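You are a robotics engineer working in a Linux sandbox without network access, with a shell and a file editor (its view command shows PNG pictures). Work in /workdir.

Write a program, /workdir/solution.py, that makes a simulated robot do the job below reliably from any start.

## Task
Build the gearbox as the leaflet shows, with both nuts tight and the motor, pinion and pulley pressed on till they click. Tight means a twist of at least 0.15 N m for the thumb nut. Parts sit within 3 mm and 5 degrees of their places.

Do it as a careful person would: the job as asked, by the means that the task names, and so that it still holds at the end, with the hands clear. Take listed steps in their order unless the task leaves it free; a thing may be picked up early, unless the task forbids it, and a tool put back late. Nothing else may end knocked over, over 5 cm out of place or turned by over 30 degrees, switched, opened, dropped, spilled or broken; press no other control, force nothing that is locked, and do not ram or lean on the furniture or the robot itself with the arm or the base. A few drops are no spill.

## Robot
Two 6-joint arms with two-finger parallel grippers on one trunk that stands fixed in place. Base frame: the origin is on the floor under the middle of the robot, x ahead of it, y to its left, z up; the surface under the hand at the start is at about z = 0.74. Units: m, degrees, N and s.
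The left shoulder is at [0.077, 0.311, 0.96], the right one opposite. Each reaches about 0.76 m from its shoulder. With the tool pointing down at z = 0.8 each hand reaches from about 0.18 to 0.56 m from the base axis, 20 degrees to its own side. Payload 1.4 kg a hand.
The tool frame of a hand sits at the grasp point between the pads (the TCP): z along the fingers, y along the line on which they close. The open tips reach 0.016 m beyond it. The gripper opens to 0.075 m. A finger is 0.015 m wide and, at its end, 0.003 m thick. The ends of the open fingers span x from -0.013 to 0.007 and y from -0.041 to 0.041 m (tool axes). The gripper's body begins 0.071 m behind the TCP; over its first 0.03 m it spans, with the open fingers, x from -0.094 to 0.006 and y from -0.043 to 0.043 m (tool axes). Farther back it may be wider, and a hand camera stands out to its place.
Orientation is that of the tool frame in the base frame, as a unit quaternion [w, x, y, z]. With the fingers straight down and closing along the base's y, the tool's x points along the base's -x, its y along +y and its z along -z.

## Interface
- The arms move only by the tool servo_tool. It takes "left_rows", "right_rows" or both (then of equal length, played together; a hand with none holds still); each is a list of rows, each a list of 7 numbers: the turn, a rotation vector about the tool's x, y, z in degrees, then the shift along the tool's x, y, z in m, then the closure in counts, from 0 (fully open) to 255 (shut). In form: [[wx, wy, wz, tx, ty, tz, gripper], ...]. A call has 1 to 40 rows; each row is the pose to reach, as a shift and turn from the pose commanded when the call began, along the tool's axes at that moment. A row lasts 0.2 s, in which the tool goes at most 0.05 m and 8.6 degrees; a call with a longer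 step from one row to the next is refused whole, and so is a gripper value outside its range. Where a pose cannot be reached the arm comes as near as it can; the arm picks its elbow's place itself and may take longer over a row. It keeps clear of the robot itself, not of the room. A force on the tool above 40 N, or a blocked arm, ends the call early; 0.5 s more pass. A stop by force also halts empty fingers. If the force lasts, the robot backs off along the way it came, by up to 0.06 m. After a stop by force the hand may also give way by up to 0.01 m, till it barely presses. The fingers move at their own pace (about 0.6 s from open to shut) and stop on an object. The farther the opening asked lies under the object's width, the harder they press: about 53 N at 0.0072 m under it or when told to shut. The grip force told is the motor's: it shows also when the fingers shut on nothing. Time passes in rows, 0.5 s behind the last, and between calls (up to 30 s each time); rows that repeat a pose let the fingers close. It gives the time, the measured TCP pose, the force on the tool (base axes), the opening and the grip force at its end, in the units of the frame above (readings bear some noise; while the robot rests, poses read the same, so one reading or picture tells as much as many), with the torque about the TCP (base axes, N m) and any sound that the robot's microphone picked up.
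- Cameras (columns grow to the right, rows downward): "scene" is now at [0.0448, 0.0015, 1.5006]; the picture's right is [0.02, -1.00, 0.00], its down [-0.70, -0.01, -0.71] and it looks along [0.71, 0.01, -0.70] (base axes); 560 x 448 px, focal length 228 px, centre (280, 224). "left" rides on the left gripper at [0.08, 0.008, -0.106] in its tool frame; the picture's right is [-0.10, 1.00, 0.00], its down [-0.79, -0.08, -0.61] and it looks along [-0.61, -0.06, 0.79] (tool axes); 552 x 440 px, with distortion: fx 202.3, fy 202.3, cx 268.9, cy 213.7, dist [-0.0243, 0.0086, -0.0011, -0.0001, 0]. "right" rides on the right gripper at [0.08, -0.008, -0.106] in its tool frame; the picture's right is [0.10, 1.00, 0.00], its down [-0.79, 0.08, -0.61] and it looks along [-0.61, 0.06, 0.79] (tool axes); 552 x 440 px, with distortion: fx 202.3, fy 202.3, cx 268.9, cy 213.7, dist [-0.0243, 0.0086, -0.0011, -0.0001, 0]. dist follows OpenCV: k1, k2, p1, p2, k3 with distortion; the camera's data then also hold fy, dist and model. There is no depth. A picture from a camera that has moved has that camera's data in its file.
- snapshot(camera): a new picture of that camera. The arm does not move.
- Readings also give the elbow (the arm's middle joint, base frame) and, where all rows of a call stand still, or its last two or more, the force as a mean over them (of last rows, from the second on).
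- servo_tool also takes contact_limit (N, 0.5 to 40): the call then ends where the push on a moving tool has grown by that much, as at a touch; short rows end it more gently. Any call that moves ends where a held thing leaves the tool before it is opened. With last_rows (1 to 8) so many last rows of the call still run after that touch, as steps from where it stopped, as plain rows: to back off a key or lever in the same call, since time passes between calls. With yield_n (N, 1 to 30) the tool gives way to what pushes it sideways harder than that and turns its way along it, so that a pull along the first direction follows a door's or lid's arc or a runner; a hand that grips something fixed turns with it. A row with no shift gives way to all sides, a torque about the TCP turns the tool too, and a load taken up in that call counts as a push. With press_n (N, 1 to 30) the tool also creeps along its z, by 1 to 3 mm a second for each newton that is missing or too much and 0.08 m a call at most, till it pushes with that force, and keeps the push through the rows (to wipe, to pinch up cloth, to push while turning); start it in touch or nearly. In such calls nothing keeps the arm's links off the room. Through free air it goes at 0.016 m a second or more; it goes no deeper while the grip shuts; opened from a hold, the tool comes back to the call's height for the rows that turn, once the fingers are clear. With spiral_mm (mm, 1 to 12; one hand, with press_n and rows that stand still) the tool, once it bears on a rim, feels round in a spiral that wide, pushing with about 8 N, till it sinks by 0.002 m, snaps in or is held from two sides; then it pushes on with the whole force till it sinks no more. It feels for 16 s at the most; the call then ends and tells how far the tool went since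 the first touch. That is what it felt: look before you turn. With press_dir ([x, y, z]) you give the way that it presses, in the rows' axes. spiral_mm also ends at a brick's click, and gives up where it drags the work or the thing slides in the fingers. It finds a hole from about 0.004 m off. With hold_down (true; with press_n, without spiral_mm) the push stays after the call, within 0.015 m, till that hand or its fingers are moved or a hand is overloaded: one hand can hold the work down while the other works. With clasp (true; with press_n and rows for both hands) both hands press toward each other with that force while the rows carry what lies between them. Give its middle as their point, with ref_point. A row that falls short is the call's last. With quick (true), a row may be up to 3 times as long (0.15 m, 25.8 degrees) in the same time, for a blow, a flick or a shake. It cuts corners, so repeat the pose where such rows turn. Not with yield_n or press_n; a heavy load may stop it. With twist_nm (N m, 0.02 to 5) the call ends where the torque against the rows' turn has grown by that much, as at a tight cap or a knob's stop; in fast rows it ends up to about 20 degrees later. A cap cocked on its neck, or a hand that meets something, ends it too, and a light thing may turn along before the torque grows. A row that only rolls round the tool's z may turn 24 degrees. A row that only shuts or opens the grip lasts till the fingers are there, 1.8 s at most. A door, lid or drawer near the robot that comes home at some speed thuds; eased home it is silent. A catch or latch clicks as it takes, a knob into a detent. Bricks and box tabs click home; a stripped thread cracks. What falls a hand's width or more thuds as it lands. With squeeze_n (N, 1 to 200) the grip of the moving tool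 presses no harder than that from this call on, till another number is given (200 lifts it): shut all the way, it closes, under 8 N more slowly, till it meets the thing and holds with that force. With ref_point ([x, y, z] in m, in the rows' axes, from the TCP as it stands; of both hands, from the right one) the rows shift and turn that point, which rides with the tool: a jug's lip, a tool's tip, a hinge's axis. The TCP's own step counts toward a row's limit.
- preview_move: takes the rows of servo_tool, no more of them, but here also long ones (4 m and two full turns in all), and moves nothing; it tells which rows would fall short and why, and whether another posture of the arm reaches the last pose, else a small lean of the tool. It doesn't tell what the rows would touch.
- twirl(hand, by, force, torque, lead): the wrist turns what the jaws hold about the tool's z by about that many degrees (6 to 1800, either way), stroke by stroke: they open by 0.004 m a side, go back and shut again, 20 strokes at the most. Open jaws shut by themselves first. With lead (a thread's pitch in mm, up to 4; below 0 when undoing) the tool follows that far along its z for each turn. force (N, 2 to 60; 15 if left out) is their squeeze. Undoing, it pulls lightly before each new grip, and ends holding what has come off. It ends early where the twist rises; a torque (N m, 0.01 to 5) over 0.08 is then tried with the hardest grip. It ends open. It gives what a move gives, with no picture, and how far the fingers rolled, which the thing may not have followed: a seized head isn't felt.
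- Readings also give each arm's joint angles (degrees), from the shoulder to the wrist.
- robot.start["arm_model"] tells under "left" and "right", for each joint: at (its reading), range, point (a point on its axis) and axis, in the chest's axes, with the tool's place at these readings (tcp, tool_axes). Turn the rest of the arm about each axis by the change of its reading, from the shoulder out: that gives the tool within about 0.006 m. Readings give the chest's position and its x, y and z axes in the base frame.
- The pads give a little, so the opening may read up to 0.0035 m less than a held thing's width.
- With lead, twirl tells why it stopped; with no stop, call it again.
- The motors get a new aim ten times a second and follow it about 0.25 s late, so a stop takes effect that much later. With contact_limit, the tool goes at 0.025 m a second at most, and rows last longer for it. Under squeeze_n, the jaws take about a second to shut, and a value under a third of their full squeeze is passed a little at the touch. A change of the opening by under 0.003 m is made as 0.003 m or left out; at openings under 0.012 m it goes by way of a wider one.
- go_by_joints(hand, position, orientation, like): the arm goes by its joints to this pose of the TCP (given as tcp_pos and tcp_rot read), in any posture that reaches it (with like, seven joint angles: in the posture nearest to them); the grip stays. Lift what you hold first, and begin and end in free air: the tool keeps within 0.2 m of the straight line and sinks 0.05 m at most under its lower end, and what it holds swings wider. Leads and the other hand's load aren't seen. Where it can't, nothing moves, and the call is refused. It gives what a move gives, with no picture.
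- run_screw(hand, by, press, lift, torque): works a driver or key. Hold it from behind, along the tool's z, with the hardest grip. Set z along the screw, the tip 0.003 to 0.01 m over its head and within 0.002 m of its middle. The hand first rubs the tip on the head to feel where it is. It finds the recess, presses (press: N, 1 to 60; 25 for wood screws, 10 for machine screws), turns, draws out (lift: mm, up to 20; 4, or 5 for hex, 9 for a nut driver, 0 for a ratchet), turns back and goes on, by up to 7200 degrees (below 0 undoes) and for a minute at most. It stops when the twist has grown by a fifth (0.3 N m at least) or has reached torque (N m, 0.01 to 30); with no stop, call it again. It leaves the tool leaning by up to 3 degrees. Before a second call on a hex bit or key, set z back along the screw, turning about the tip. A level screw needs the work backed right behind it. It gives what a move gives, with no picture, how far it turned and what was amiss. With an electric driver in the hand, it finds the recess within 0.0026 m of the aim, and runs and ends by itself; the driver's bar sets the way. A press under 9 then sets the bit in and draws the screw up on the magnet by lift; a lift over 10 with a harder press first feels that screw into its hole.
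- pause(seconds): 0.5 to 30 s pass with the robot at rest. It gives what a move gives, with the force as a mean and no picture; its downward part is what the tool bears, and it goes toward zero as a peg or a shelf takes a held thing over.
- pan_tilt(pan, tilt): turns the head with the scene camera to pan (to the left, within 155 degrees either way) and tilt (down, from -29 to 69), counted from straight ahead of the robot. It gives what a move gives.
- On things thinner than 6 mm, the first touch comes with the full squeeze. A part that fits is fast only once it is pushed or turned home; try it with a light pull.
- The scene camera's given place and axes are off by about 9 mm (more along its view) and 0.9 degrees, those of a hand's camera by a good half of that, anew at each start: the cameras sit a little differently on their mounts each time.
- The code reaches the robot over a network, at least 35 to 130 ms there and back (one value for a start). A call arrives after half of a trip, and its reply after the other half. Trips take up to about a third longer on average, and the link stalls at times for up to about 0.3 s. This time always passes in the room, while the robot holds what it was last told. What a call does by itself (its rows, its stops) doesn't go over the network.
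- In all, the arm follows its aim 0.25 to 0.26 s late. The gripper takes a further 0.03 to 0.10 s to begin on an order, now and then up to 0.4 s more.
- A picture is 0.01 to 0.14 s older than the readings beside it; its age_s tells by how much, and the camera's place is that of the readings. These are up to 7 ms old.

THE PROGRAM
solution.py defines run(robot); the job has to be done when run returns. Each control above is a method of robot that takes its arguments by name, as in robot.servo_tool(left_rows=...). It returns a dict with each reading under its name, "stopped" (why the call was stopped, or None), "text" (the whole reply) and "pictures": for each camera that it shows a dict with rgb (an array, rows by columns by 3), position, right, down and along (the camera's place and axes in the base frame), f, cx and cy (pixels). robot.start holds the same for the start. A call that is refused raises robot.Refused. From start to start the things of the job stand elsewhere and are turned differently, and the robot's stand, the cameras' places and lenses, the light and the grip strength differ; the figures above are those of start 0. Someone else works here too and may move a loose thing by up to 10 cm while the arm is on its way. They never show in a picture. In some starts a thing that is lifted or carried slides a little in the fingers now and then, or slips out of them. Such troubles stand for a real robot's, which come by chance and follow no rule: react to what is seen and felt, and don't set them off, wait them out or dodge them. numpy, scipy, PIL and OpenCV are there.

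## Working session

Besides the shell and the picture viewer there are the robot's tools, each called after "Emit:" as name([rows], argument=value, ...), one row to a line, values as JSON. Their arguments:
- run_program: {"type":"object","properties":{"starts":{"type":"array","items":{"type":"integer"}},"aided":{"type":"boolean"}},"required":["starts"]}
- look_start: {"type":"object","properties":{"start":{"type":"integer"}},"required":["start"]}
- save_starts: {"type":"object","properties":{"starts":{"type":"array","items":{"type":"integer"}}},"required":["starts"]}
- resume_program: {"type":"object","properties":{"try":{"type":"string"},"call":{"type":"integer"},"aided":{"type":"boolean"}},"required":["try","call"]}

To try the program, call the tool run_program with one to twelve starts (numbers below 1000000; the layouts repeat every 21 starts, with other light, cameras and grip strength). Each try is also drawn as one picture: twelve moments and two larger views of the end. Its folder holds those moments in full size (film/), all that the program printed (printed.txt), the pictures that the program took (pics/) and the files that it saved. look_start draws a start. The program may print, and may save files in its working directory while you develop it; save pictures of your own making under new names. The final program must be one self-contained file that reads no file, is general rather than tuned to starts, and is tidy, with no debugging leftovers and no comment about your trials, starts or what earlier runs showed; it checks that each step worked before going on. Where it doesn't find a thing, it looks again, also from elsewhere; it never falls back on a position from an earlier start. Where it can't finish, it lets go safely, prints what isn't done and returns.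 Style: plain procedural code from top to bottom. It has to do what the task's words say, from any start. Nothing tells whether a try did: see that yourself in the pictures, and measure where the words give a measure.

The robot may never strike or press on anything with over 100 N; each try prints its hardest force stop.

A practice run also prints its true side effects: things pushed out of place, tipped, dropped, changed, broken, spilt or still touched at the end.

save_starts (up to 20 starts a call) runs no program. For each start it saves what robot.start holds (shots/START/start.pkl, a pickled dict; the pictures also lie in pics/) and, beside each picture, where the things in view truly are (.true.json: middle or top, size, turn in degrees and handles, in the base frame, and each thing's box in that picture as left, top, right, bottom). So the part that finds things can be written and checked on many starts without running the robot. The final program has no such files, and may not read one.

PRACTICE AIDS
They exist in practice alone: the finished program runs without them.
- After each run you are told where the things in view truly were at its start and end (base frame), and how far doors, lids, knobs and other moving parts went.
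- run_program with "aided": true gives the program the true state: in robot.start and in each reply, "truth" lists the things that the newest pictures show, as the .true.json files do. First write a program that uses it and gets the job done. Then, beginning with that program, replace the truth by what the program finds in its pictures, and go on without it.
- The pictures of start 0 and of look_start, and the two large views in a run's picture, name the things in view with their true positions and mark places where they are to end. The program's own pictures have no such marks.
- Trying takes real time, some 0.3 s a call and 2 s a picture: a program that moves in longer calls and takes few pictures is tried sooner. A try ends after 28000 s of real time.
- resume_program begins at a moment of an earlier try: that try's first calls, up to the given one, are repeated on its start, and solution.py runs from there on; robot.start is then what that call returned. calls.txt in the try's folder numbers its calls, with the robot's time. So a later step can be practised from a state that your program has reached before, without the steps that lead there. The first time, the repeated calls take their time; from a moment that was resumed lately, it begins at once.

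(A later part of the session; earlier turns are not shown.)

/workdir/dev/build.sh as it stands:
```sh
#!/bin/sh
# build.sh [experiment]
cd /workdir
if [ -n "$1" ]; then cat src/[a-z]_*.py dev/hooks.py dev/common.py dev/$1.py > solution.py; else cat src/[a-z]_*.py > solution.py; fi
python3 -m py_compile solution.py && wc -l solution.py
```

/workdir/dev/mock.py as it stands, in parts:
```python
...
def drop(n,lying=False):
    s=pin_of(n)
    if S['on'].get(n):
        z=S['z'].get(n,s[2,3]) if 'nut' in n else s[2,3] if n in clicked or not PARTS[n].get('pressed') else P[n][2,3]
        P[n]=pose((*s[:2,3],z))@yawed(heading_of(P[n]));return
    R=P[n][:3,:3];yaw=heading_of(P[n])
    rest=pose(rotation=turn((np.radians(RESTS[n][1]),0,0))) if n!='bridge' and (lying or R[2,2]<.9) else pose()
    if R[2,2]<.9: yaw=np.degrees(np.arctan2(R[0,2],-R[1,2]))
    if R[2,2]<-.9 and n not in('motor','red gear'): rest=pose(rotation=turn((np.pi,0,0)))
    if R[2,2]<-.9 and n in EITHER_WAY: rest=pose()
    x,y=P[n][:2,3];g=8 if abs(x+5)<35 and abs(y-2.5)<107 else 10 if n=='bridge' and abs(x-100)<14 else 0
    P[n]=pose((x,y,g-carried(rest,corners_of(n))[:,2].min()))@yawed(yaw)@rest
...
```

```bash
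cd /workdir; grep -n "===== motor" -A24 /tmp/mock14/dev.txt | head -40 | cut -c1-180
```

```text
29:[21 36 31] ===== motor left tilt 26 -0.0 -90 True
30-[22 40 32]    watch (array([-140.79,  -42.37,   36.73]), np.float64(-35.0))
31-[27 46 34]    settle [ 0.19  0.19 -0.11] [ 0.05 -0.01 -0.02]
32-[27 46 34] pick [-94.93 165.03  -0.  ] off [-0.19 -0.18  0.11]
33-[28 47 34] gap 13.50332521224692 0
34-[30 54 34]    watch (array([-140.79,  -42.37,   36.73]), np.float64(-35.0))
35-[32 54 36]    held [[0.84, 66.0], [0.86, 38.0]] [ 0.17 -0.23 20.05] tilt [0.1  0.43] yaw -90.0 in hand [12.44  0.02 31.04] 25.6 err [-0.03  0.08  0.12] tilt 0 yaw 90
36-[32 54 36]    settle [-0.17  0.23 -3.05] [ 0.43 -0.1   0.04]
37-[33 55 36]    settle [-0.   -0.   -0.02] [-0.  0. -0.]
38-[34 57 36]    down [ 0.03 -0.09  9.04] F [0, 0, 0] M [0, 0, 0] lead [-0.3   0.81  0.69 -0.48 -0.33 -0.25] gap 13.5 0
39-[35 58 36]    seat [ 0.05 -0.09  0.13] F [0, 0, 0] M [0, 0, 0] lead [-0.02  1.05  0.7   0.34  0.52 -0.03] gap 13.5 0
40-[36 59 36]    press 9 [ 0.05 -0.09  0.13] F [0, 0, 0] M [0, 0, 0] lead [-0.07  3.2   1.96  1.12  1.47 -0.12] gap 13.5 0
41-[37 60 36]    press 14 [ 0.05 -0.1   0.14] F [0, 0, 0] M [0, 0, 0] lead [-0.16  5.01  2.97  1.8   2.14 -0.17] gap 13.5 0
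42-[38 61 36]    press 19 [ 0.05 -0.1   0.14] F [0, 0, 0] M [0, 0, 0] lead [-0.31  6.84  3.99  2.46  2.65 -0.16] gap 13.5 0
43-[39 62 36]    press 24 [ 0.05 -0.1   0.14] F [0, 0, 0] M [0, 0, 0] lead [-0.45  8.65  5.03  3.09  3.21 -0.1 ] gap 13.5 0
44-[40 63 36]    press 31 [ 0.04 -0.1   0.14] F [0, 0, 0] M [0, 0, 0] lead [-0.67 11.17  6.5   3.96  3.94  0.05] gap 13.5 0
45-[41 64 36]    press 38 [ 0.04 -0.11  0.14] F [0, 0, 0] M [0, 0, 0] lead [-0.95 13.69  7.99  4.78  4.5   0.28] gap 13.5 0
46-[44 65 37]    held [[0.7, 23.0], [0.81, 15.0]] [ 0.   -0.17  0.64] tilt [-0.55 -0.31] yaw -90.4 in hand [12.34  0.01 31.19] 25.5 err [-0.03  0.02  0.1 ] tilt 1 yaw 89
47-[45 68 38]    wiggle [ 0.   -0.16  0.11] F [0, 0, 0] M [0, 0, 0] lead [-0.02  1.22  0.89  0.26  0.65  0.2 ] gap 13.5 0
48-[46 69 38]    press 9 [ 0.   -0.16  0.11] F [0, 0, 0] M [0, 0, 0] lead [-0.08  3.2   1.96  1.07  1.47  0.09] gap 13.5 0
49-[47 70 38]    press 14 [ 0.   -0.16  0.11] F [0, 0, 0] M [0, 0, 0] lead [-0.17  5.02  2.96  1.75  2.12  0.02] gap 13.5 0
50-[48 71 38]    press 19 [ 0.   -0.16  0.11] F [0, 0, 0] M [0, 0, 0] lead [-0.33  6.84  3.98  2.4   2.62  0.02] gap 13.5 0
51-[49 72 38]    press 24 [-0.   -0.17  0.11] F [0, 0, 0] M [0, 0, 0] lead [-0.46  8.65  5.01  3.03  3.2   0.07] gap 13.5 0
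52-[50 73 38]    press 31 [-0.   -0.17  0.11] F [0, 0, 0] M [0, 0, 0] lead [-0.67 11.17  6.48  3.89  3.92  0.2 ] gap 13.5 0
53-[51 74 38]    press 38 [-0.01 -0.17  0.11] F [0, 0, 0] M [0, 0, 0] lead [-0.95 13.69  7.98  4.72  4.47  0.35] gap 13.5 0
--
65:[68 89 42] ===== motor left tilt 36 -0.0 -90 True
66-[69 91 43]    watch (array([-140.69,  -42.33,   36.75]), np.float64(-35.0))
67-[72 93 44]    settle [ 0.12  0.18 -0.13] [ 0.07 -0.02  0.06]
68-[72 93 44] pick [-4.92 64.91  7.9 ] off [-0.11 -0.16  0.13]
69-[73 94 44] gap 13.517095881474972 0
70-[74 95 44]    seat [ 0.01 -0.11 -0.1 ] F [0, 0, 0] M [0, 0, 0] lead [-0.08  1.01  0.76  0.47  0.9  -0.08] gap 13.5 0
71-[75 96 44]    press 9 [ 0.01 -0.11 -0.1 ] F [0, 0, 0] M [0, 0, 0] lead [-0.24  3.21  2.01  1.58  2.64 -0.17] gap 13.5 0
72-[76 97 44]    press 14 [ 0.   -0.11 -0.1 ] F [0, 0, 0] M [0, 0, 0] lead [-0.4   5.05  3.05  2.5   4.02 -0.23] gap 13.5 0
73-[77 98 44]    press 19 [ 0.   -0.11 -0.1 ] F [0, 0, 0] M [0, 0, 0] lead [-0.56  6.87  4.12  3.39  5.41 -0.25] gap 13.5 0
74-[78 99 44]    press 24 [ 0.   -0.11 -0.1 ] F [0, 0, 0] M [0, 0, 0] lead [-0.07  8.61  5.07  3.7   5.69 -0.27] gap 13.5 0
75-[79 100 44]    press 31 [ 0.   -0.11 -0.1 ] F [0, 0, 0] M [0, 0, 0] lead [ 0.72 11.01  6.4   4.01  5.84 -0.28] gap 13.5 0
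76-[80 101 44]    press 38 [ 0.   -0.11 -0.1 ] F [0, 0, 0] M [0, 0, 0] lead [ 1.66 13.43  7.68  3.93  4.76 -0.26] gap 13.5 0
77-[83 102 46]    held [[0.88, 22.0], [0.89, 16.0]] [-0.   -0.09  1.07] tilt [-0.56  0.25] yaw -90.3 in hand [15.1  -0.01 29.79] 35.7 err [-0.07  0.03 -0.06] tilt 0 yaw 90
78-[84 106 46]    wiggle [-0.   -0.09 -0.05] F [0, 0, 0] M [0, 0, 0] lead [-0.15  1.21  0.87  0.47  0.9   0.18] gap 13.5 0
```

```bash
cd /workdir; sed -i "s/PARTS\[n\].get('pressed')/(n in PRESSED)/g" dev/mock.py; export OMP_NUM_THREADS=1; cd dev; (timeout 570 python3 mock.py 14 "topple:first nut" "move:white gear:(-60,200,0)" > /tmp/o1 2>&1 & timeout 570 python3 mock.py 17 "flip:second nut:(-90,-60,0)" "slide:pinion" > /tmp/o2 2>&1; wait); cat /tmp/o1 /tmp/o2 | cut -c1-500
```

```text
MOCK move:white gear:(-60,200,0)
At the white gear: the white gear is not where it was.
MOCK topple:first nut
At the second nut: the second nut has slipped out.
The gearbox is built.
clock 654 real 232
blue gear [0. 0. 0.]; white gear [0. 0. 0.]; yellow gear [0. 0. 0.]; motor [0. 0. 0.]; pinion [0. 0. 0.]; long spacer [0. 0. 0.]; short spacer [0. 0. 0.]; bridge [0. 0. 0.]; first nut [0. 0. 0.]; second nut [0. 0. 0.]; first sleeve [0. 0. 0.]; second sleeve [0. 0. 0.]; red gear [0. 0. 0.]; pulley [0. 0. 0.]; MOCK slide:pinion
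MOCK flip:second nut:(-90,-60,0)
At the first nut: the first nut has slipped out.
The gearbox is built.
clock 857 real 243
blue gear [0. 0. 0.]; white gear [0. 0. 0.]; yellow gear [0. 0. 0.]; motor [0. 0. 0.]; pinion [0. 0. 0.]; long spacer [0. 0. 0.]; short spacer [0. 0. 0.]; bridge [0. 0. 0.]; first nut [0. 0. 0.]; second nut [0. 0. 0.]; first sleeve [0. 0. 0.]; second sleeve [0. 0. 0.]; red gear [0. 0. 0.]; pulley [0. 0. 0.]; 
```

```bash
cd /workdir; cp -r src dev/src_014; sh dev/build.sh x7
```

```text
2070 solution.py
```

Emit:
run_program(starts=[14,17,22,24,27,31], aided=true)

```text
start 14: the program ran to its end; ended at 910 s after 495 calls; force stops 8, the hardest at 50 N; side effects: none; picture: runs/014_start14/film.png
truly, at the start (base frame, m): white double gear middle [0.547, 0.27, 0.772], turned -90.0 degrees; yellow double gear middle [0.629, 0.27, 0.772], turned -90.0 degrees; blue double gear middle [0.465, 0.27, 0.772], turned -90.0 degrees; red output gear middle [0.465, -0.22, 0.79], turned -90.0 degrees; long spacer middle [0.575, 0.19, 0.774], turned -90.0 degrees; short spacer middle [0.635, 0.19, 0.77], turned -90.0 degrees; pillar sleeve middle [0.575, -0.145, 0.785], turned -90.0 degrees; pillar sleeve middle [0.635, -0.145, 0.785], turned -90.0 degrees; bridge bar middle [0.65, 0.028, 0.777], turned -90.0 degrees; gearbox motor middle [0.455, 0.19, 0.782], turned -90.0 degrees; pinion gear middle [0.515, 0.19, 0.778], turned -90.0 degrees; thumb nut middle [0.455, -0.145, 0.772], turned -90.0 degrees; thumb nut middle [0.515, -0.145, 0.772], turned -90.0 degrees; output pulley middle [0.56, -0.22, 0.771], turned -90.0 degrees
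truly, at the end (base frame, m): white double gear middle [0.424, 0.067, 0.799], turned -128.0 degrees; yellow double gear middle [0.429, 0.041, 0.791], turned -129.0 degrees; blue double gear middle [0.435, 0.014, 0.783], turned -89.0 degrees; red output gear middle [0.442, -0.015, 0.802], turned -78.0 degrees; long spacer middle [0.424, 0.067, 0.782], turned -28.0 degrees; short spacer middle [0.429, 0.041, 0.778], turned -77.0 degrees; pillar sleeve middle [0.412, 0.12, 0.793], turned -88.0 degrees; pillar sleeve middle [0.451, -0.061, 0.793], turned -71.0 degrees; bridge bar middle [0.431, 0.029, 0.815], turned -78.0 degrees; gearbox motor middle [0.419, 0.09, 0.79], turned -78.0 degrees; pinion gear middle [0.419, 0.09, 0.805], turned -87.0 degrees; thumb nut middle [0.456, -0.145, 0.772], turned -90.0 degrees; thumb nut middle [0.413, 0.12, 0.831], turned -110.0 degrees; output pulley middle [0.561, -0.22, 0.771], turned -90.0 degrees; gearbox plate middle [0.432, 0.029, 0.797], turned -78.0 degrees; gearbox board middle [0.551, 0.025, 0.759], turned -90.0 degrees
At the first nut: the first nut has not caught the thread.
At the first nut: the left arm was stopped (stopped in row 3 (left hand): the force on the tool passed its limit at 50 N (the readings are from after the stop); the commanded pose is now the measured one).
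At the first nut: the left arm was stopped (stopped in row 4 (left hand): the force on the tool passed its limit at 42 N (the readings are from after the stop); the commanded pose is now the measured one).
At the first nut: the left arm was stopped (stopped in row 6 (left hand): the force on the tool passed its limit at 45 N (the readings are from after the stop); the commanded pose is now the measured one).
At the first nut: the left arm was stopped (stopped in row 6 (left hand): the force on the tool passed its limit at 42 N (the readings are from after the stop); the commanded pose is now the measured one).
At the first nut: the left arm was stopped (stopped in row 5 (left hand): the force on the tool passed its limit at 42 N (the readings are from after the stop); the commanded pose is now the measured one).
At the first nut: the left arm was stopped (stopped in row 5 (left hand): the force on the tool passed its limit at 41 N (the readings are from after the stop); the commanded pose is now the measured one).
At the first nut: the left arm was stopped (stopped in row 5 (left hand): the force on the tool passed its limit at 40 N (the readings are from after the stop); the commanded pose is now the measured one).
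At the first nut: the left arm was stopped (stopped in row 5 (left hand): the arm was blocked (hand on something outside); the commanded pose is now the measured one).
At the first nut: the left arm was stopped (stopped in row 5 (left hand): the force on the tool passed its limit at 42 N (the readings are from after the stop); the commanded pose is now the measured one).
At the first nut: the first nut is not where it was.
At the first nut: the first nut is not where it was.
Not done: first nut, second nut, pulley.

start 17: the program ran to its end; ended at 1097 s after 591 calls; force stops 0; side effects: none; picture: runs/014_start17/film.png
truly, at the start (base frame, m): white double gear middle [0.547, 0.27, 0.772], turned -90.0 degrees; yellow double gear middle [0.629, 0.27, 0.772], turned -90.0 degrees; blue double gear middle [0.465, 0.27, 0.772], turned -90.0 degrees; red output gear middle [0.465, -0.22, 0.79], turned -90.0 degrees; long spacer middle [0.575, 0.19, 0.774], turned -90.0 degrees; short spacer middle [0.635, 0.19, 0.77], turned -90.0 degrees; pillar sleeve middle [0.575, -0.145, 0.785], turned -90.0 degrees; pillar sleeve middle [0.635, -0.145, 0.785], turned -90.0 degrees; bridge bar middle [0.65, 0.028, 0.777], turned -90.0 degrees; gearbox motor middle [0.455, 0.19, 0.782], turned -90.0 degrees; pinion gear middle [0.515, 0.19, 0.778], turned -90.0 degrees; thumb nut middle [0.455, -0.145, 0.772], turned -90.0 degrees; thumb nut middle [0.515, -0.145, 0.772], turned -90.0 degrees; output pulley middle [0.56, -0.22, 0.771], turned -90.0 degrees
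truly, at the end (base frame, m): white double gear middle [0.545, 0.066, 0.799], turned -141.0 degrees; yellow double gear middle [0.545, 0.04, 0.791], turned -140.0 degrees; blue double gear middle [0.545, 0.012, 0.783], turned -100.0 degrees; red output gear middle [0.545, -0.018, 0.802], turned -90.0 degrees; long spacer middle [0.545, 0.066, 0.782], turned -150.0 degrees; short spacer middle [0.545, 0.04, 0.778], turned -89.0 degrees; pillar sleeve middle [0.545, 0.12, 0.793], turned -98.0 degrees; pillar sleeve middle [0.544, -0.065, 0.793], turned -91.0 degrees; bridge bar middle [0.544, 0.027, 0.815], turned -90.0 degrees; gearbox motor middle [0.545, 0.09, 0.79], turned -90.0 degrees; pinion gear middle [0.545, 0.09, 0.805], turned -100.0 degrees; thumb nut middle [0.544, -0.065, 0.825], turned -123.0 degrees; thumb nut middle [0.546, 0.12, 0.825], turned -99.0 degrees; output pulley middle [0.545, -0.018, 0.825], turned -90.0 degrees; gearbox plate middle [0.545, 0.027, 0.797], turned -90.0 degrees; gearbox board middle [0.55, 0.025, 0.759], turned -90.0 degrees
The gearbox is built.

start 22: the program ran to its end; ended at 1185 s after 679 calls; force stops 0; side effects: none; picture: runs/014_start22/film.png
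truly, at the start (base frame, m): white double gear middle [0.547, 0.27, 0.772], turned -90.0 degrees; yellow double gear middle [0.629, 0.27, 0.772], turned -90.0 degrees; blue double gear middle [0.465, 0.27, 0.772], turned -90.0 degrees; red output gear middle [0.465, -0.22, 0.79], turned -90.0 degrees; long spacer middle [0.575, 0.19, 0.774], turned -90.0 degrees; short spacer middle [0.635, 0.19, 0.77], turned -90.0 degrees; pillar sleeve middle [0.575, -0.145, 0.785], turned -90.0 degrees; pillar sleeve middle [0.635, -0.145, 0.785], turned -90.0 degrees; bridge bar middle [0.65, 0.028, 0.777], turned -90.0 degrees; gearbox motor middle [0.455, 0.19, 0.782], turned -90.0 degrees; pinion gear middle [0.515, 0.19, 0.778], turned -90.0 degrees; thumb nut middle [0.455, -0.145, 0.772], turned -90.0 degrees; thumb nut middle [0.515, -0.145, 0.772], turned -90.0 degrees; output pulley middle [0.56, -0.22, 0.771], turned -90.0 degrees
truly, at the end (base frame, m): white double gear middle [0.545, 0.066, 0.799], turned -140.0 degrees; yellow double gear middle [0.545, 0.04, 0.791], turned -140.0 degrees; blue double gear middle [0.545, 0.012, 0.783], turned -101.0 degrees; red output gear middle [0.544, -0.018, 0.802], turned -100.0 degrees; long spacer middle [0.545, 0.066, 0.782], turned -150.0 degrees; short spacer middle [0.545, 0.04, 0.778], turned -90.0 degrees; pillar sleeve middle [0.545, 0.12, 0.793], turned -99.0 degrees; pillar sleeve middle [0.544, -0.065, 0.793], turned -91.0 degrees; bridge bar middle [0.545, 0.028, 0.815], turned -91.0 degrees; gearbox motor middle [0.545, 0.09, 0.79], turned -91.0 degrees; pinion gear middle [0.545, 0.09, 0.805], turned -100.0 degrees; thumb nut middle [0.544, -0.065, 0.825], turned -129.0 degrees; thumb nut middle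 [0.545, 0.12, 0.825], turned -95.0 degrees; output pulley middle [0.544, -0.018, 0.825], turned -60.0 degrees; gearbox plate middle [0.545, 0.027, 0.797], turned -90.0 degrees; gearbox board middle [0.55, 0.025, 0.759], turned -90.0 degrees
The gearbox is built.

start 24: the program ran to its end; ended at 1116 s after 595 calls; force stops 1, the hardest at 40 N; side effects: none; picture: runs/014_start24/film.png
truly, at the start (base frame, m): white double gear middle [0.547, 0.27, 0.772], turned -90.0 degrees; yellow double gear middle [0.629, 0.27, 0.772], turned -90.0 degrees; blue double gear middle [0.465, 0.27, 0.772], turned -90.0 degrees; red output gear middle [0.465, -0.22, 0.79], turned -90.0 degrees; long spacer middle [0.575, 0.19, 0.774], turned -90.0 degrees; short spacer middle [0.635, 0.19, 0.77], turned -90.0 degrees; pillar sleeve middle [0.575, -0.145, 0.785], turned -90.0 degrees; pillar sleeve middle [0.635, -0.145, 0.785], turned -90.0 degrees; bridge bar middle [0.65, 0.028, 0.777], turned -90.0 degrees; gearbox motor middle [0.455, 0.19, 0.782], turned -90.0 degrees; pinion gear middle [0.515, 0.19, 0.778], turned -90.0 degrees; thumb nut middle [0.455, -0.145, 0.772], turned -90.0 degrees; thumb nut middle [0.515, -0.145, 0.772], turned -90.0 degrees; output pulley middle [0.56, -0.22, 0.771], turned -90.0 degrees
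truly, at the end (base frame, m): white double gear middle [0.545, 0.066, 0.799], turned -141.0 degrees; yellow double gear middle [0.545, 0.04, 0.791], turned -140.0 degrees; blue double gear middle [0.545, 0.012, 0.783], turned -100.0 degrees; red output gear middle [0.545, -0.018, 0.802], turned -90.0 degrees; long spacer middle [0.545, 0.066, 0.782], turned -150.0 degrees; short spacer middle [0.545, 0.04, 0.778], turned -89.0 degrees; pillar sleeve middle [0.545, 0.12, 0.793], turned -99.0 degrees; pillar sleeve middle [0.544, -0.065, 0.793], turned -79.0 degrees; bridge bar middle [0.544, 0.027, 0.815], turned -90.0 degrees; gearbox motor middle [0.545, 0.09, 0.79], turned -90.0 degrees; thumb nut middle [0.544, -0.065, 0.825], turned -123.0 degrees; thumb nut middle [0.546, 0.12, 0.825], turned -105.0 degrees; output pulley middle [0.545, -0.018, 0.825], turned -60.0 degrees; gearbox plate middle [0.545, 0.027, 0.797], turned -90.0 degrees; gearbox board middle [0.55, 0.025, 0.759], turned -90.0 degrees
The gearbox is built.

start 27: the program ran to its end; ended at 1239 s after 689 calls; force stops 0; side effects: none; picture: runs/014_start27/film.png
truly, at the start (base frame, m): white double gear middle [0.547, 0.27, 0.772], turned -90.0 degrees; yellow double gear middle [0.629, 0.27, 0.772], turned -90.0 degrees; blue double gear middle [0.465, 0.27, 0.772], turned -90.0 degrees; red output gear middle [0.465, -0.22, 0.79], turned -90.0 degrees; long spacer middle [0.575, 0.19, 0.774], turned -90.0 degrees; short spacer middle [0.635, 0.19, 0.77], turned -90.0 degrees; pillar sleeve middle [0.575, -0.145, 0.785], turned -90.0 degrees; pillar sleeve middle [0.635, -0.145, 0.785], turned -90.0 degrees; bridge bar middle [0.65, 0.027, 0.777],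 turned -90.0 degrees; gearbox motor middle [0.455, 0.19, 0.782], turned -90.0 degrees; pinion gear middle [0.515, 0.19, 0.778], turned -90.0 degrees; thumb nut middle [0.455, -0.145, 0.772], turned -90.0 degrees; thumb nut middle [0.515, -0.145, 0.772], turned -90.0 degrees; output pulley middle [0.56, -0.22, 0.771], turned -90.0 degrees
truly, at the end (base frame, m): white double gear middle [0.544, 0.065, 0.799], turned -141.0 degrees; yellow double gear middle [0.544, 0.039, 0.791], turned -140.0 degrees; blue double gear middle [0.544, 0.011, 0.783], turned -101.0 degrees; red output gear middle [0.544, -0.019, 0.802], turned -88.0 degrees; long spacer middle [0.544, 0.065, 0.782], turned -40.0 degrees; short spacer middle [0.544, 0.039, 0.778], turned -90.0 degrees; pillar sleeve middle [0.544, 0.119, 0.793], turned -98.0 degrees; pillar sleeve middle [0.544, -0.066, 0.793], turned -81.0 degrees; bridge bar middle [0.544, 0.027, 0.815], turned -90.0 degrees; gearbox motor middle [0.544, 0.089, 0.79], turned -90.0 degrees; pinion gear middle [0.544, 0.089, 0.805], turned -99.0 degrees; thumb nut middle [0.544, -0.066, 0.825], turned -130.0 degrees; thumb nut middle [0.544, 0.119, 0.825], turned -104.0 degrees; output pulley middle [0.544, -0.018, 0.826], turned -69.0 degrees; gearbox plate middle [0.544, 0.027, 0.797], turned -90.0 degrees; gearbox board middle [0.55, 0.025, 0.759], turned -90.0 degrees
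At the pulley: the left arm was stopped (None).
At the pulley: the right arm was stopped (None).
At the pulley: the left arm was stopped (None).
At the pulley: the right arm was stopped (None).
At the pulley: the left arm was stopped (None).
At the pulley: the right arm was stopped (None).
At the pulley: the right arm was stopped (None).
At the pulley: the right arm was stopped (None).
At the pulley: the right arm was stopped (None).
At the pulley: the left arm was stopped (None).
At the pulley: the right arm was stopped (None).
At the end: the left arm was stopped (None).
At the end: the right arm was stopped (None).
Not done: pulley.

start 31: the program ran to its end; ended at 1170 s after 626 calls; force stops 0; side effects: none; picture: runs/014_start31/film.png
truly, at the start (base frame, m): white double gear middle [0.547, 0.27, 0.772], turned -90.0 degrees; yellow double gear middle [0.629, 0.27, 0.772], turned -90.0 degrees; blue double gear middle [0.465, 0.27, 0.772], turned -90.0 degrees; red output gear middle [0.465, -0.22, 0.79], turned -90.0 degrees; long spacer middle [0.575, 0.19, 0.774], turned -90.0 degrees; short spacer middle [0.635, 0.19, 0.77], turned -90.0 degrees; pillar sleeve middle [0.575, -0.145, 0.785], turned -90.0 degrees; pillar sleeve middle [0.635, -0.145, 0.785], turned -90.0 degrees; bridge bar middle [0.65, 0.028, 0.777], turned -90.0 degrees; gearbox motor middle [0.455, 0.19, 0.782], turned -90.0 degrees; pinion gear middle [0.515, 0.19, 0.778], turned -90.0 degrees; thumb nut middle [0.455, -0.145, 0.772], turned -90.0 degrees; thumb nut middle [0.515, -0.145, 0.772], turned -90.0 degrees; output pulley middle [0.56, -0.22, 0.771], turned -90.0 degrees
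truly, at the end (base frame, m): white double gear middle [0.545, 0.066, 0.799], turned -140.0 degrees; yellow double gear middle [0.545, 0.04, 0.791], turned -141.0 degrees; blue double gear middle [0.545, 0.012, 0.783], turned -101.0 degrees; red output gear middle [0.545, -0.018, 0.802], turned -102.0 degrees; long spacer middle [0.545, 0.066, 0.782], turned -148.0 degrees; short spacer middle [0.545, 0.04, 0.778], turned -89.0 degrees; pillar sleeve middle [0.546, 0.12, 0.793], turned -98.0 degrees; pillar sleeve middle [0.544, -0.065, 0.793], turned -83.0 degrees; bridge bar middle [0.545, 0.027, 0.815], turned -91.0 degrees; gearbox motor middle [0.545, 0.09, 0.79], turned -91.0 degrees; pinion gear middle [0.545, 0.09, 0.805], turned -99.0 degrees; thumb nut middle [0.544, -0.065, 0.825], turned -128.0 degrees; thumb nut middle [0.545, 0.12, 0.825], turned -102.0 degrees; output pulley middle [0.545, -0.018, 0.825], turned -60.0 degrees; gearbox plate middle [0.545, 0.027, 0.797], turned -90.0 degrees; gearbox board middle [0.55, 0.025, 0.759], turned -90.0 degrees
The gearbox is built.
```

```bash
cd /workdir; grep -n "===== bridge" runs/014_start14/dev.txt; awk '/===== bridge/{f=1} f' runs/014_start14/dev.txt | grep -v unseen | cut -c1-230 | head -75
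```

```text
199:[248 423 1561] ===== bridge right tilt 51 89.99999999999999 90 True
[248 423 1561] ===== bridge right tilt 51 89.99999999999999 90 True
[250 433 1574]    watch (array([-35.45, 189.35, 110.3 ]), np.float64(35.0))
[255 440 1588]    settle [-0.14 -0.42 -2.63] [-0.1   0.04 -0.2 ]
[256 442 1596]    settle [-0.41 -0.33 -1.93] [-0.35  0.15 -0.04]
[257 443 1606]    settle [-1.01  0.45 -2.84] [-0.15  0.35  0.18]
[258 445 1616]    settle [-2.49  0.05 -2.03] [ 0.13  0.37 -0.18]
[259 447 1627]    settle [-1.06 -0.8  -2.08] [-0.33  0.39 -0.1 ]
[261 449 1645] pick [100.26   2.49   9.84] off [1.03 0.28 2.38]
[262 450 1652] gap 20.5 55.2
[265 457 1672]    watch (array([-35.45, 189.35, 110.3 ]), np.float64(35.0))
[267 457 1676]    held [[0.96, 227.0], [0.93, 51.0]] [-0.8  -5.16 21.4 ] tilt [0.75 0.5 ] yaw -0.5 in hand [ 5.48  1.12 14.43] 45.1 err [-0.27 -0.21 -0.08] tilt 1 yaw -90.0
[267 457 1676]    settle [ 0.8   5.16 -1.4 ] [ 0.5  -0.75  0.44]
[268 459 1680]    settle [0.01 0.2  2.21] [ 0.12 -0.04  0.35]
[269 461 1684]    settle [-0.24 -1.88 -1.05] [-0.08  0.06 -0.38]
[271 464 1691]    down [-0.48  0.26 12.12] F [0.5, -0.2, 0.5] M [-0.05, 0.04, 0.06] lead [ 0.15  0.6  -0.01 -0.49  0.15 -0.12] gap 20.5 54.5
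[272 465 1700]    seat [ 0.73 -1.4  -0.54] F [2.0, 1.6, 2.7] M [-0.02, 0.11, 0.02] lead [0.07 1.   0.69 2.54 0.24 0.38] gap 20.5 54.7
[275 466 1718]    held [[0.87, 208.0], [1.0, 46.0]] [ 0.2  -0.21  0.18] tilt [0.02 0.06] yaw 0.2 in hand [ 5.52  1.14 14.38] 44.9 err [-0.31 -0.27 -0.29] tilt 1 yaw -90.0
[279 471 1732] LEFT bridge 1 [-0.06 -0.37  0.13] [-0.05  0.14] fast False err [ 0.43 -0.42  0.65] tilt 0 yaw -90.0
[279 471 1737]    plan value 31.4
[279 471 1737] ===== first nut left tilt 48 -39.99999999999999 -20 True
[281 486 1764]    watch (array([ -4.06, -47.94, 105.56]), np.float64(5.0))
[284 489 1772]    settle [1.15 0.04 0.24] [-0.11 -0.08  0.2 ]
[284 489 1772] pick [ -35.27 -169.98   -0.  ] off [-1.12 -0.05 -0.22]
[285 490 1779] gap 21.8 55.3
[287 497 1809]    watch (array([ -4.06, -47.94, 105.56]), np.float64(5.0))
[291 502 1834]    held [[0.95, 45.0], [0.97, 32.0]] [-0.96 -2.95 17.25] tilt [ 1.21 -0.15] yaw -20.3 in hand [ 8.07  0.01 21.05] 49.0 err [-0.3  -0.52  0.25] tilt 0 yaw -69.0
[291 502 1834]    settle [ 0.96  2.95 -2.25] [-0.15 -1.21  0.3 ]
[292 505 1841]    settle [ 0.64  0.82 -0.41] [-0.03 -0.01 -0.02]
[293 507 1845]    settle [-1.11  0.44 -0.15] [-0.01  0.1  -0.28]
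[295 510 1858]    down [ 0.41  0.65 10.65] F [-1.4, -0.4, 4.2] M [0.04, 0.07, 0.05] lead [ 0.16  1.1   0.65 -1.17  0.36  0.1 ] gap 21.8 55.3
[296 513 1888]    wiggle [-1.92 -0.18  9.12] F [-0.7, 0.6, 2.0] M [-0.02, -0.04, -0.01] lead [-0.01  1.26  0.68  2.91  0.29  0.2 ] gap 21.8 54.9
[298 513 1895]    held [[0.78, 46.0], [0.97, 33.0]] [-0.89  0.98  9.76] tilt [-0.02  0.04] yaw -20.2 in hand [ 8.03 -0.01 21.14] 48.8 err [-0.38 -0.56  0.76] tilt 1 yaw -69.0
[299 517 1929]    wiggle [-0.65  0.93  6.28] F [-0.3, 0.6, 0.5] M [0.09, -0.04, 0.01] lead [0.07 0.98 0.36 3.82 0.1  0.27] gap 21.8 54.7
[303 529 2041]       fit left 0.02 0.78 3.8 []
[303 529 2042]    refit ('left',) first nut 0.19 46 [ 0.88 41.  ] [-1.88  0.03 -0.68]
[303 529 2042]    first turn 50 -90 [0.19 3.51 6.03] F [-8.0, -0.1, -0.9] M [0.05, 0.02, 0.04] lead [-0.12  0.14  0.06 -1.2  -0.59 -0.29] gap 22.4 12.8
[303 529 2042] FAILURE the first nut has not caught the thread 
[304 532 2069] put down [-111.26   79.86   18.59] 2.832296581563107e-15 tilt 48 2.222515455573506
[306 538 2161]       fit left 0.02 0.45 3.0 []
[306 538 2161]    look failed left 0.02
[308 539 2190]       fit left 0.02 0.46 3.0 []
[308 539 2191]       fit left 0.5 0.45 1.2 []
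[308 539 2191]       fit left 0.5 0.46 1.1 []
[308 539 2192]       fit left 0.5 0.46 1.1 []
[308 539 2192]       fit left 0.5 0.21 3.6 []
[308 539 2193]       fit left 0.5 0.46 1.1 []
[308 539 2193]    settle [-18.77  -9.71 -48.84] [-0.94  6.02 -3.42]
[309 544 2261]    settle [-20.52 -11.58 -47.87] [-1.92  7.93 -4.89]
[310 544 2276] STOP stopped in row 3 (left hand): the force on the tool passed its limit at 50 N (the readings are from after the stop); the commanded pose is now the measured one []
[310 545 2276] FAILURE the left arm was stopped (stopped in row 3 (left hand): the force on the tool passed its limit at 50 N (the readings are from after the stop); the commanded pose is now the measured one) 
[313 550 2343] put down [-111.73   79.46   18.16] -1.5026936470538784e-15 tilt 50 2.7887767156884187
[315 552 2374]       fit left 0.02 0.39 2.9 []
[315 552 2374]    look failed left 0.02
[317 554 2406]       fit left 0.02 0.40 2.8 []
[317 554 2407]       fit left 0.5 0.39 1.0 []
[317 554 2407]       fit left 0.5 0.40 1.1 []
[317 554 2408]       fit left 0.5 0.39 1.1 []
[317 554 2408]       fit left 0.5 0.14 2.9 []
[317 554 2409]       fit left 0.5 0.40 1.1 []
[317 554 2409]    look failed left 0.5
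[319 558 2489]       fit left 1 0.39 0.8 []
[319 558 2490]       fit left 1 0.39 0.8 []
[319 558 2490]       fit left 1 0.19 2.6 []
[319 558 2491]       fit left 1 0.27 2.0 []
[319 558 2491]       fit left 1 0.25 2.4 []
[319 558 2491]       fit left 1 0.18 1.9 []
[319 558 2492]       fit left 1 0.28 0.9 []
[319 558 2492]       fit left 1 0.40 0.8 []
[319 558 2492]    look failed left 1
[320 563 2563]    settle [-19.74  -7.92 -47.93] [-0.46  6.53 -3.88]
[321 565 2581]    settle [-21.99 -10.09 -47.06] [-1.12  8.9  -5.44]
[322 565 2599] STOP stopped in row 4 (left hand): the force on the tool passed its limit at 42 N (the readings are from after the stop); the commanded pose is now the measured one []
[322 566 2599] FAILURE the left arm was stopped (stopped in row 4 (left hand): the force on the tool passed its limit at 42 N (the readings are from after the stop); the commanded pose is now the measured one) 
[325 571 2654] put down [-111.45   79.19   18.62] -1.1423454701347007e-16 tilt 49 4.225743077793698
[327 573 2676]       fit left 0.02 0.41 2.9 []
```

```bash
cd /workdir; awk '/===== pulley/{f=1} f' runs/014_start27/dev.txt | grep -v unseen | cut -c1-330 | head -50
```

```text
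[592 1104 5499] ===== pulley right tilt 31 29.999999999999996 50 True
[593 1111 5507]    watch (array([-93.15,  69.41,  76.39]), np.float64(35.0))
[598 1119 5521]    refit ('right',) pulley 0.62 104 [  0.62 104.  ] [0.16 0.02 0.  ]
[598 1119 5521]    settle [0.54 1.36 0.21] [ 0.06 -0.11  0.07]
[598 1119 5521] pick [   9.96 -245.22   -0.  ] off [-0.5  -1.34 -0.2 ]
[599 1121 5528] gap 35.0 59.7
[601 1127 5544]    watch (array([-93.15,  69.41,  76.39]), np.float64(35.0))
[603 1127 5548]    held [[0.92, 88.0], [0.92, 44.0]] [-1.5  -3.72 11.39] tilt [0.17 0.43] yaw 49.6 in hand [ 5.54  0.07 18.17] 30.9 err [-0.09  0.77  0.39] tilt 1 yaw -71.0
[603 1127 5548]    settle [1.5  3.72 0.61] [ 0.43 -0.17  0.35]
[604 1130 5553]    settle [1.2  0.89 5.01] [ 0.31 -0.31  0.04]
[605 1131 5559]    settle [ 0.54 -0.21 -0.58] [-0.24 -0.13 -0.23]
[606 1133 5564]    down [0.1  0.55 6.27] F [2.4, 0.5, 3.6] M [0.01, 0.09, 0.04] lead [ 0.19  0.95  0.2  -0.39  0.16  0.07] gap 35.0 60.0
[607 1136 5586]    wiggle [-0.07 -1.16  1.09] F [-0.9, 0.5, 1.7] M [0.02, -0.06, -0.01] lead [ 0.1   1.08  0.25  2.24  0.29 -0.04] gap 35.0 59.9
[608 1137 5593]    seat [ 0.2  -0.48  1.17] F [6.8, 3.4, 3.4] M [-0.1, 0.11, -0.01] lead [ 0.    1.21  0.74  1.2   0.1  -0.05] gap 35.0 60.2
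[609 1138 5599]    press 9 [-1.02 -0.84 -1.11] F [-5.1, -2.4, 8.8] M [0.06, -0.03, 0.01] lead [0.   3.31 2.14 3.97 0.7  0.01] gap 35.0 59.9
[610 1138 5605] STOP None ['right hand out of reach, approached as far as the arm can: row 1 (row 1: the arm would meet the other arm; short by 0.031 m and 5.0 degrees)']
[610 1139 5605]    press 14 [-0.81 -0.74 -1.11] F [-1.1, -0.6, 9.8] M [0.0, -0.02, 0.01] lead [0. 0. 0. 0. 0. 0.] gap 35.0 60.1
[611 1139 5610] STOP None ['right hand out of reach, approached as far as the arm can: row 1 (row 1: the arm would meet the other arm; short by 0.038 m and 6.0 degrees)']
[611 1140 5610]    press 19 [-0.81 -0.83 -1.11] F [0.4, -0.2, 8.6] M [-0.02, 0.0, 0.0] lead [0. 0. 0. 0. 0. 0.] gap 35.0 60.2
[612 1140 5616] STOP None ['right hand out of reach, approached as far as the arm can: row 1 (row 1: the arm would meet the other arm; short by 0.047 m and 7.0 degrees)']
[612 1140 5616]    press 24 [-0.81 -0.83 -1.11] F [0.2, 0.7, 8.9] M [0.0, 0.0, -0.02] lead [0. 0. 0. 0. 0. 0.] gap 35.0 60.0
[613 1140 5622] STOP None ['right hand out of reach, approached as far as the arm can: row 1 (row 1: the arm would meet the other arm; short by 0.128 m and 20.0 degrees)']
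[613 1141 5622]    press 31 [-0.81 -0.83 -1.11] F [-0.7, 0.8, 8.6] M [0.0, 0.02, -0.01] lead [0. 0. 0. 0. 0. 0.] gap 35.0 59.6
[614 1141 5628] STOP None ['right hand out of reach, approached as far as the arm can: row 1 (row 1: the arm would meet the other arm; short by 0.128 m and 20.0 degrees)']
[614 1142 5628]    press 38 [-0.81 -0.83 -1.11] F [-0.4, -0.7, 9.5] M [0.01, 0.05, 0.0] lead [0. 0. 0. 0. 0. 0.] gap 35.0 60.2
[617 1143 5643]    held [[0.81, 88.0], [0.81, 43.0]] [ 0.24 -0.04  1.22] tilt [-0.02  0.08] yaw 50.0 in hand [ 5.4   0.08 18.32] 30.7 err [-0.37  0.41  0.22] tilt 0 yaw -70.0
[618 1143 5652] STOP None ['right hand out of reach, approached as far as the arm can: row 1 (row 1: the arm would meet the other arm; short by 0.011 m and 2.0 degrees)']
[618 1145 5652]    wiggle [ 0.73 -0.82  0.92] F [1.4, 1.3, 11.0] M [-0.03, 0.04, 0.03] lead [0. 0. 0. 0. 0. 0.] gap 35.0 59.7
[619 1145 5657] STOP None ['right hand out of reach, approached as far as the arm can: row 1 (row 1: the arm would meet the other arm; short by 0.029 m and 5.0 degrees)']
[619 1146 5657]    press 9 [ 0.72 -0.92  0.82] F [0.4, 0.4, 11.5] M [-0.02, 0.07, -0.01] lead [0. 0. 0. 0. 0. 0.] gap 35.0 59.9
[620 1146 5663] STOP None ['right hand out of reach, approached as far as the arm can: row 1 (row 1: the arm would meet the other arm; short by 0.048 m and 8.0 degrees)']
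[620 1147 5663]    press 14 [ 0.72 -0.92  0.82] F [1.4, -0.3, 10.7] M [-0.02, 0.11, -0.01] lead [0. 0. 0. 0. 0. 0.] gap 35.0 60.4
[621 1147 5668] STOP None ['right hand out of reach, approached as far as the arm can: row 1 (row 1: the arm would meet the other arm; short by 0.039 m and 6.0 degrees)']
[621 1148 5668]    press 19 [ 0.72 -0.92  0.82] F [-0.7, 1.1, 11.2] M [-0.01, 0.09, 0.04] lead [0. 0. 0. 0. 0. 0.] gap 35.0 60.0
[622 1148 5674] STOP None ['right hand out of reach, approached as far as the arm can: row 1 (row 1: the arm would meet the other arm; short by 0.047 m and 7.0 degrees)']
[622 1148 5674]    press 24 [ 0.72 -0.92  0.82] F [-0.5, 0.4, 10.5] M [-0.03, 0.02, 0.0] lead [0. 0. 0. 0. 0. 0.] gap 35.0 59.8
[623 1148 5679] STOP None ['right hand out of reach, approached as far as the arm can: row 1 (row 1: the arm would meet the other arm; short by 0.127 m and 20.0 degrees)']
[623 1149 5679]    press 31 [ 0.72 -0.92  0.82] F [0.3, -1.2, 11.2] M [-0.05, 0.08, 0.01] lead [0. 0. 0. 0. 0. 0.] gap 35.0 60.2
[624 1149 5686] STOP None ['right hand out of reach, approached as far as the arm can: row 1 (row 1: the arm would meet the other arm; short by 0.127 m and 20.0 degrees)']
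[624 1150 5686]    press 38 [ 0.72 -0.92  0.82] F [0.4, 0.5, 11.6] M [-0.04, 0.03, -0.01] lead [0. 0. 0. 0. 0. 0.] gap 35.0 59.9
[625 1150 5692] STOP None ['right hand out of reach, approached as far as the arm can: row 1 (row 1: the arm would meet the other arm; short by 0.005 m and 1.0 degrees)']
[627 1151 5699]    held [[0.81, 88.0], [0.74, 43.0]] [ 0.39 -0.1   1.18] tilt [-0.08 -0.02] yaw 50.0 in hand [ 5.35  0.08 18.32] 30.7 err [-0.22  0.34  0.18] tilt 0 yaw -70.0
[628 1151 5708] STOP None ['right hand out of reach, approached as far as the arm can: row 1 (row 1: the arm would meet the other arm; short by 0.025 m and 4.0 degrees)']
[628 1152 5708]    wiggle [ 0.39 -0.1   1.18] F [0.5, 0.5, 11.3] M [-0.06, 0.03, -0.01] lead [0. 0. 0. 0. 0. 0.] gap 35.0 60.0
[629 1152 5715] STOP None ['right hand out of reach, approached as far as the arm can: row 1 (row 1: the arm would meet the other arm; short by 0.03 m and 5.0 degrees)']
[629 1153 5715]    press 9 [ 0.39 -0.1   1.18] F [1.2, 0.3, 10.9] M [-0.04, -0.01, 0.0] lead [0. 0. 0. 0. 0. 0.] gap 35.0 59.7
[630 1153 5721] STOP None ['right hand out of reach, approached as far as the arm can: row 1 (row 1: the arm would meet the other arm; short by 0.046 m and 8.0 degrees)']
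[630 1154 5721]    press 14 [0.4  0.   1.17] F [0.3, -0.6, 10.4] M [-0.05, -0.03, -0.02] lead [0. 0. 0. 0. 0. 0.] gap 35.0 60.3
[631 1154 5729] STOP None ['right hand out of reach, approached as far as the arm can: row 1 (row 1: the arm would meet the other arm; short by 0.04 m and 6.0 degrees)']
[631 1155 5729]    press 19 [0.4  0.   1.17] F [0.3, 0.3, 10.5] M [-0.03, 0.06, -0.04] lead [0. 0. 0. 0. 0. 0.] gap 35.0 59.5
```

```bash
cd /workdir && ls && wc -l src/* && ls runs | tail -20 && cat dev/build.sh
```

```text
__pycache__
dev
pics
runs
shots
solution.py
src
start0
  247 src/a_shapes.py
  234 src/b_state.py
  330 src/c_vision.py
  174 src/d_motion.py
  175 src/e_search.py
  241 src/f_plan.py
  216 src/g_skills.py
  273 src/h_parts.py
  123 src/i_run.py
 2013 total
012_start2
012_start3
012_start4
012_start5
012_start6
012_start7
012_start8
012_start9
013_start12
013_start13
013_start14
013_start15
013_start16
013_start17
014_start14
014_start17
014_start22
014_start24
014_start27
014_start31
#!/bin/sh
# build.sh [experiment]
cd /workdir
if [ -n "$1" ]; then cat src/[a-z]_*.py dev/hooks.py dev/common.py dev/$1.py > solution.py; else cat src/[a-z]_*.py > solution.py; fi
python3 -m py_compile solution.py && wc -l solution.py
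```

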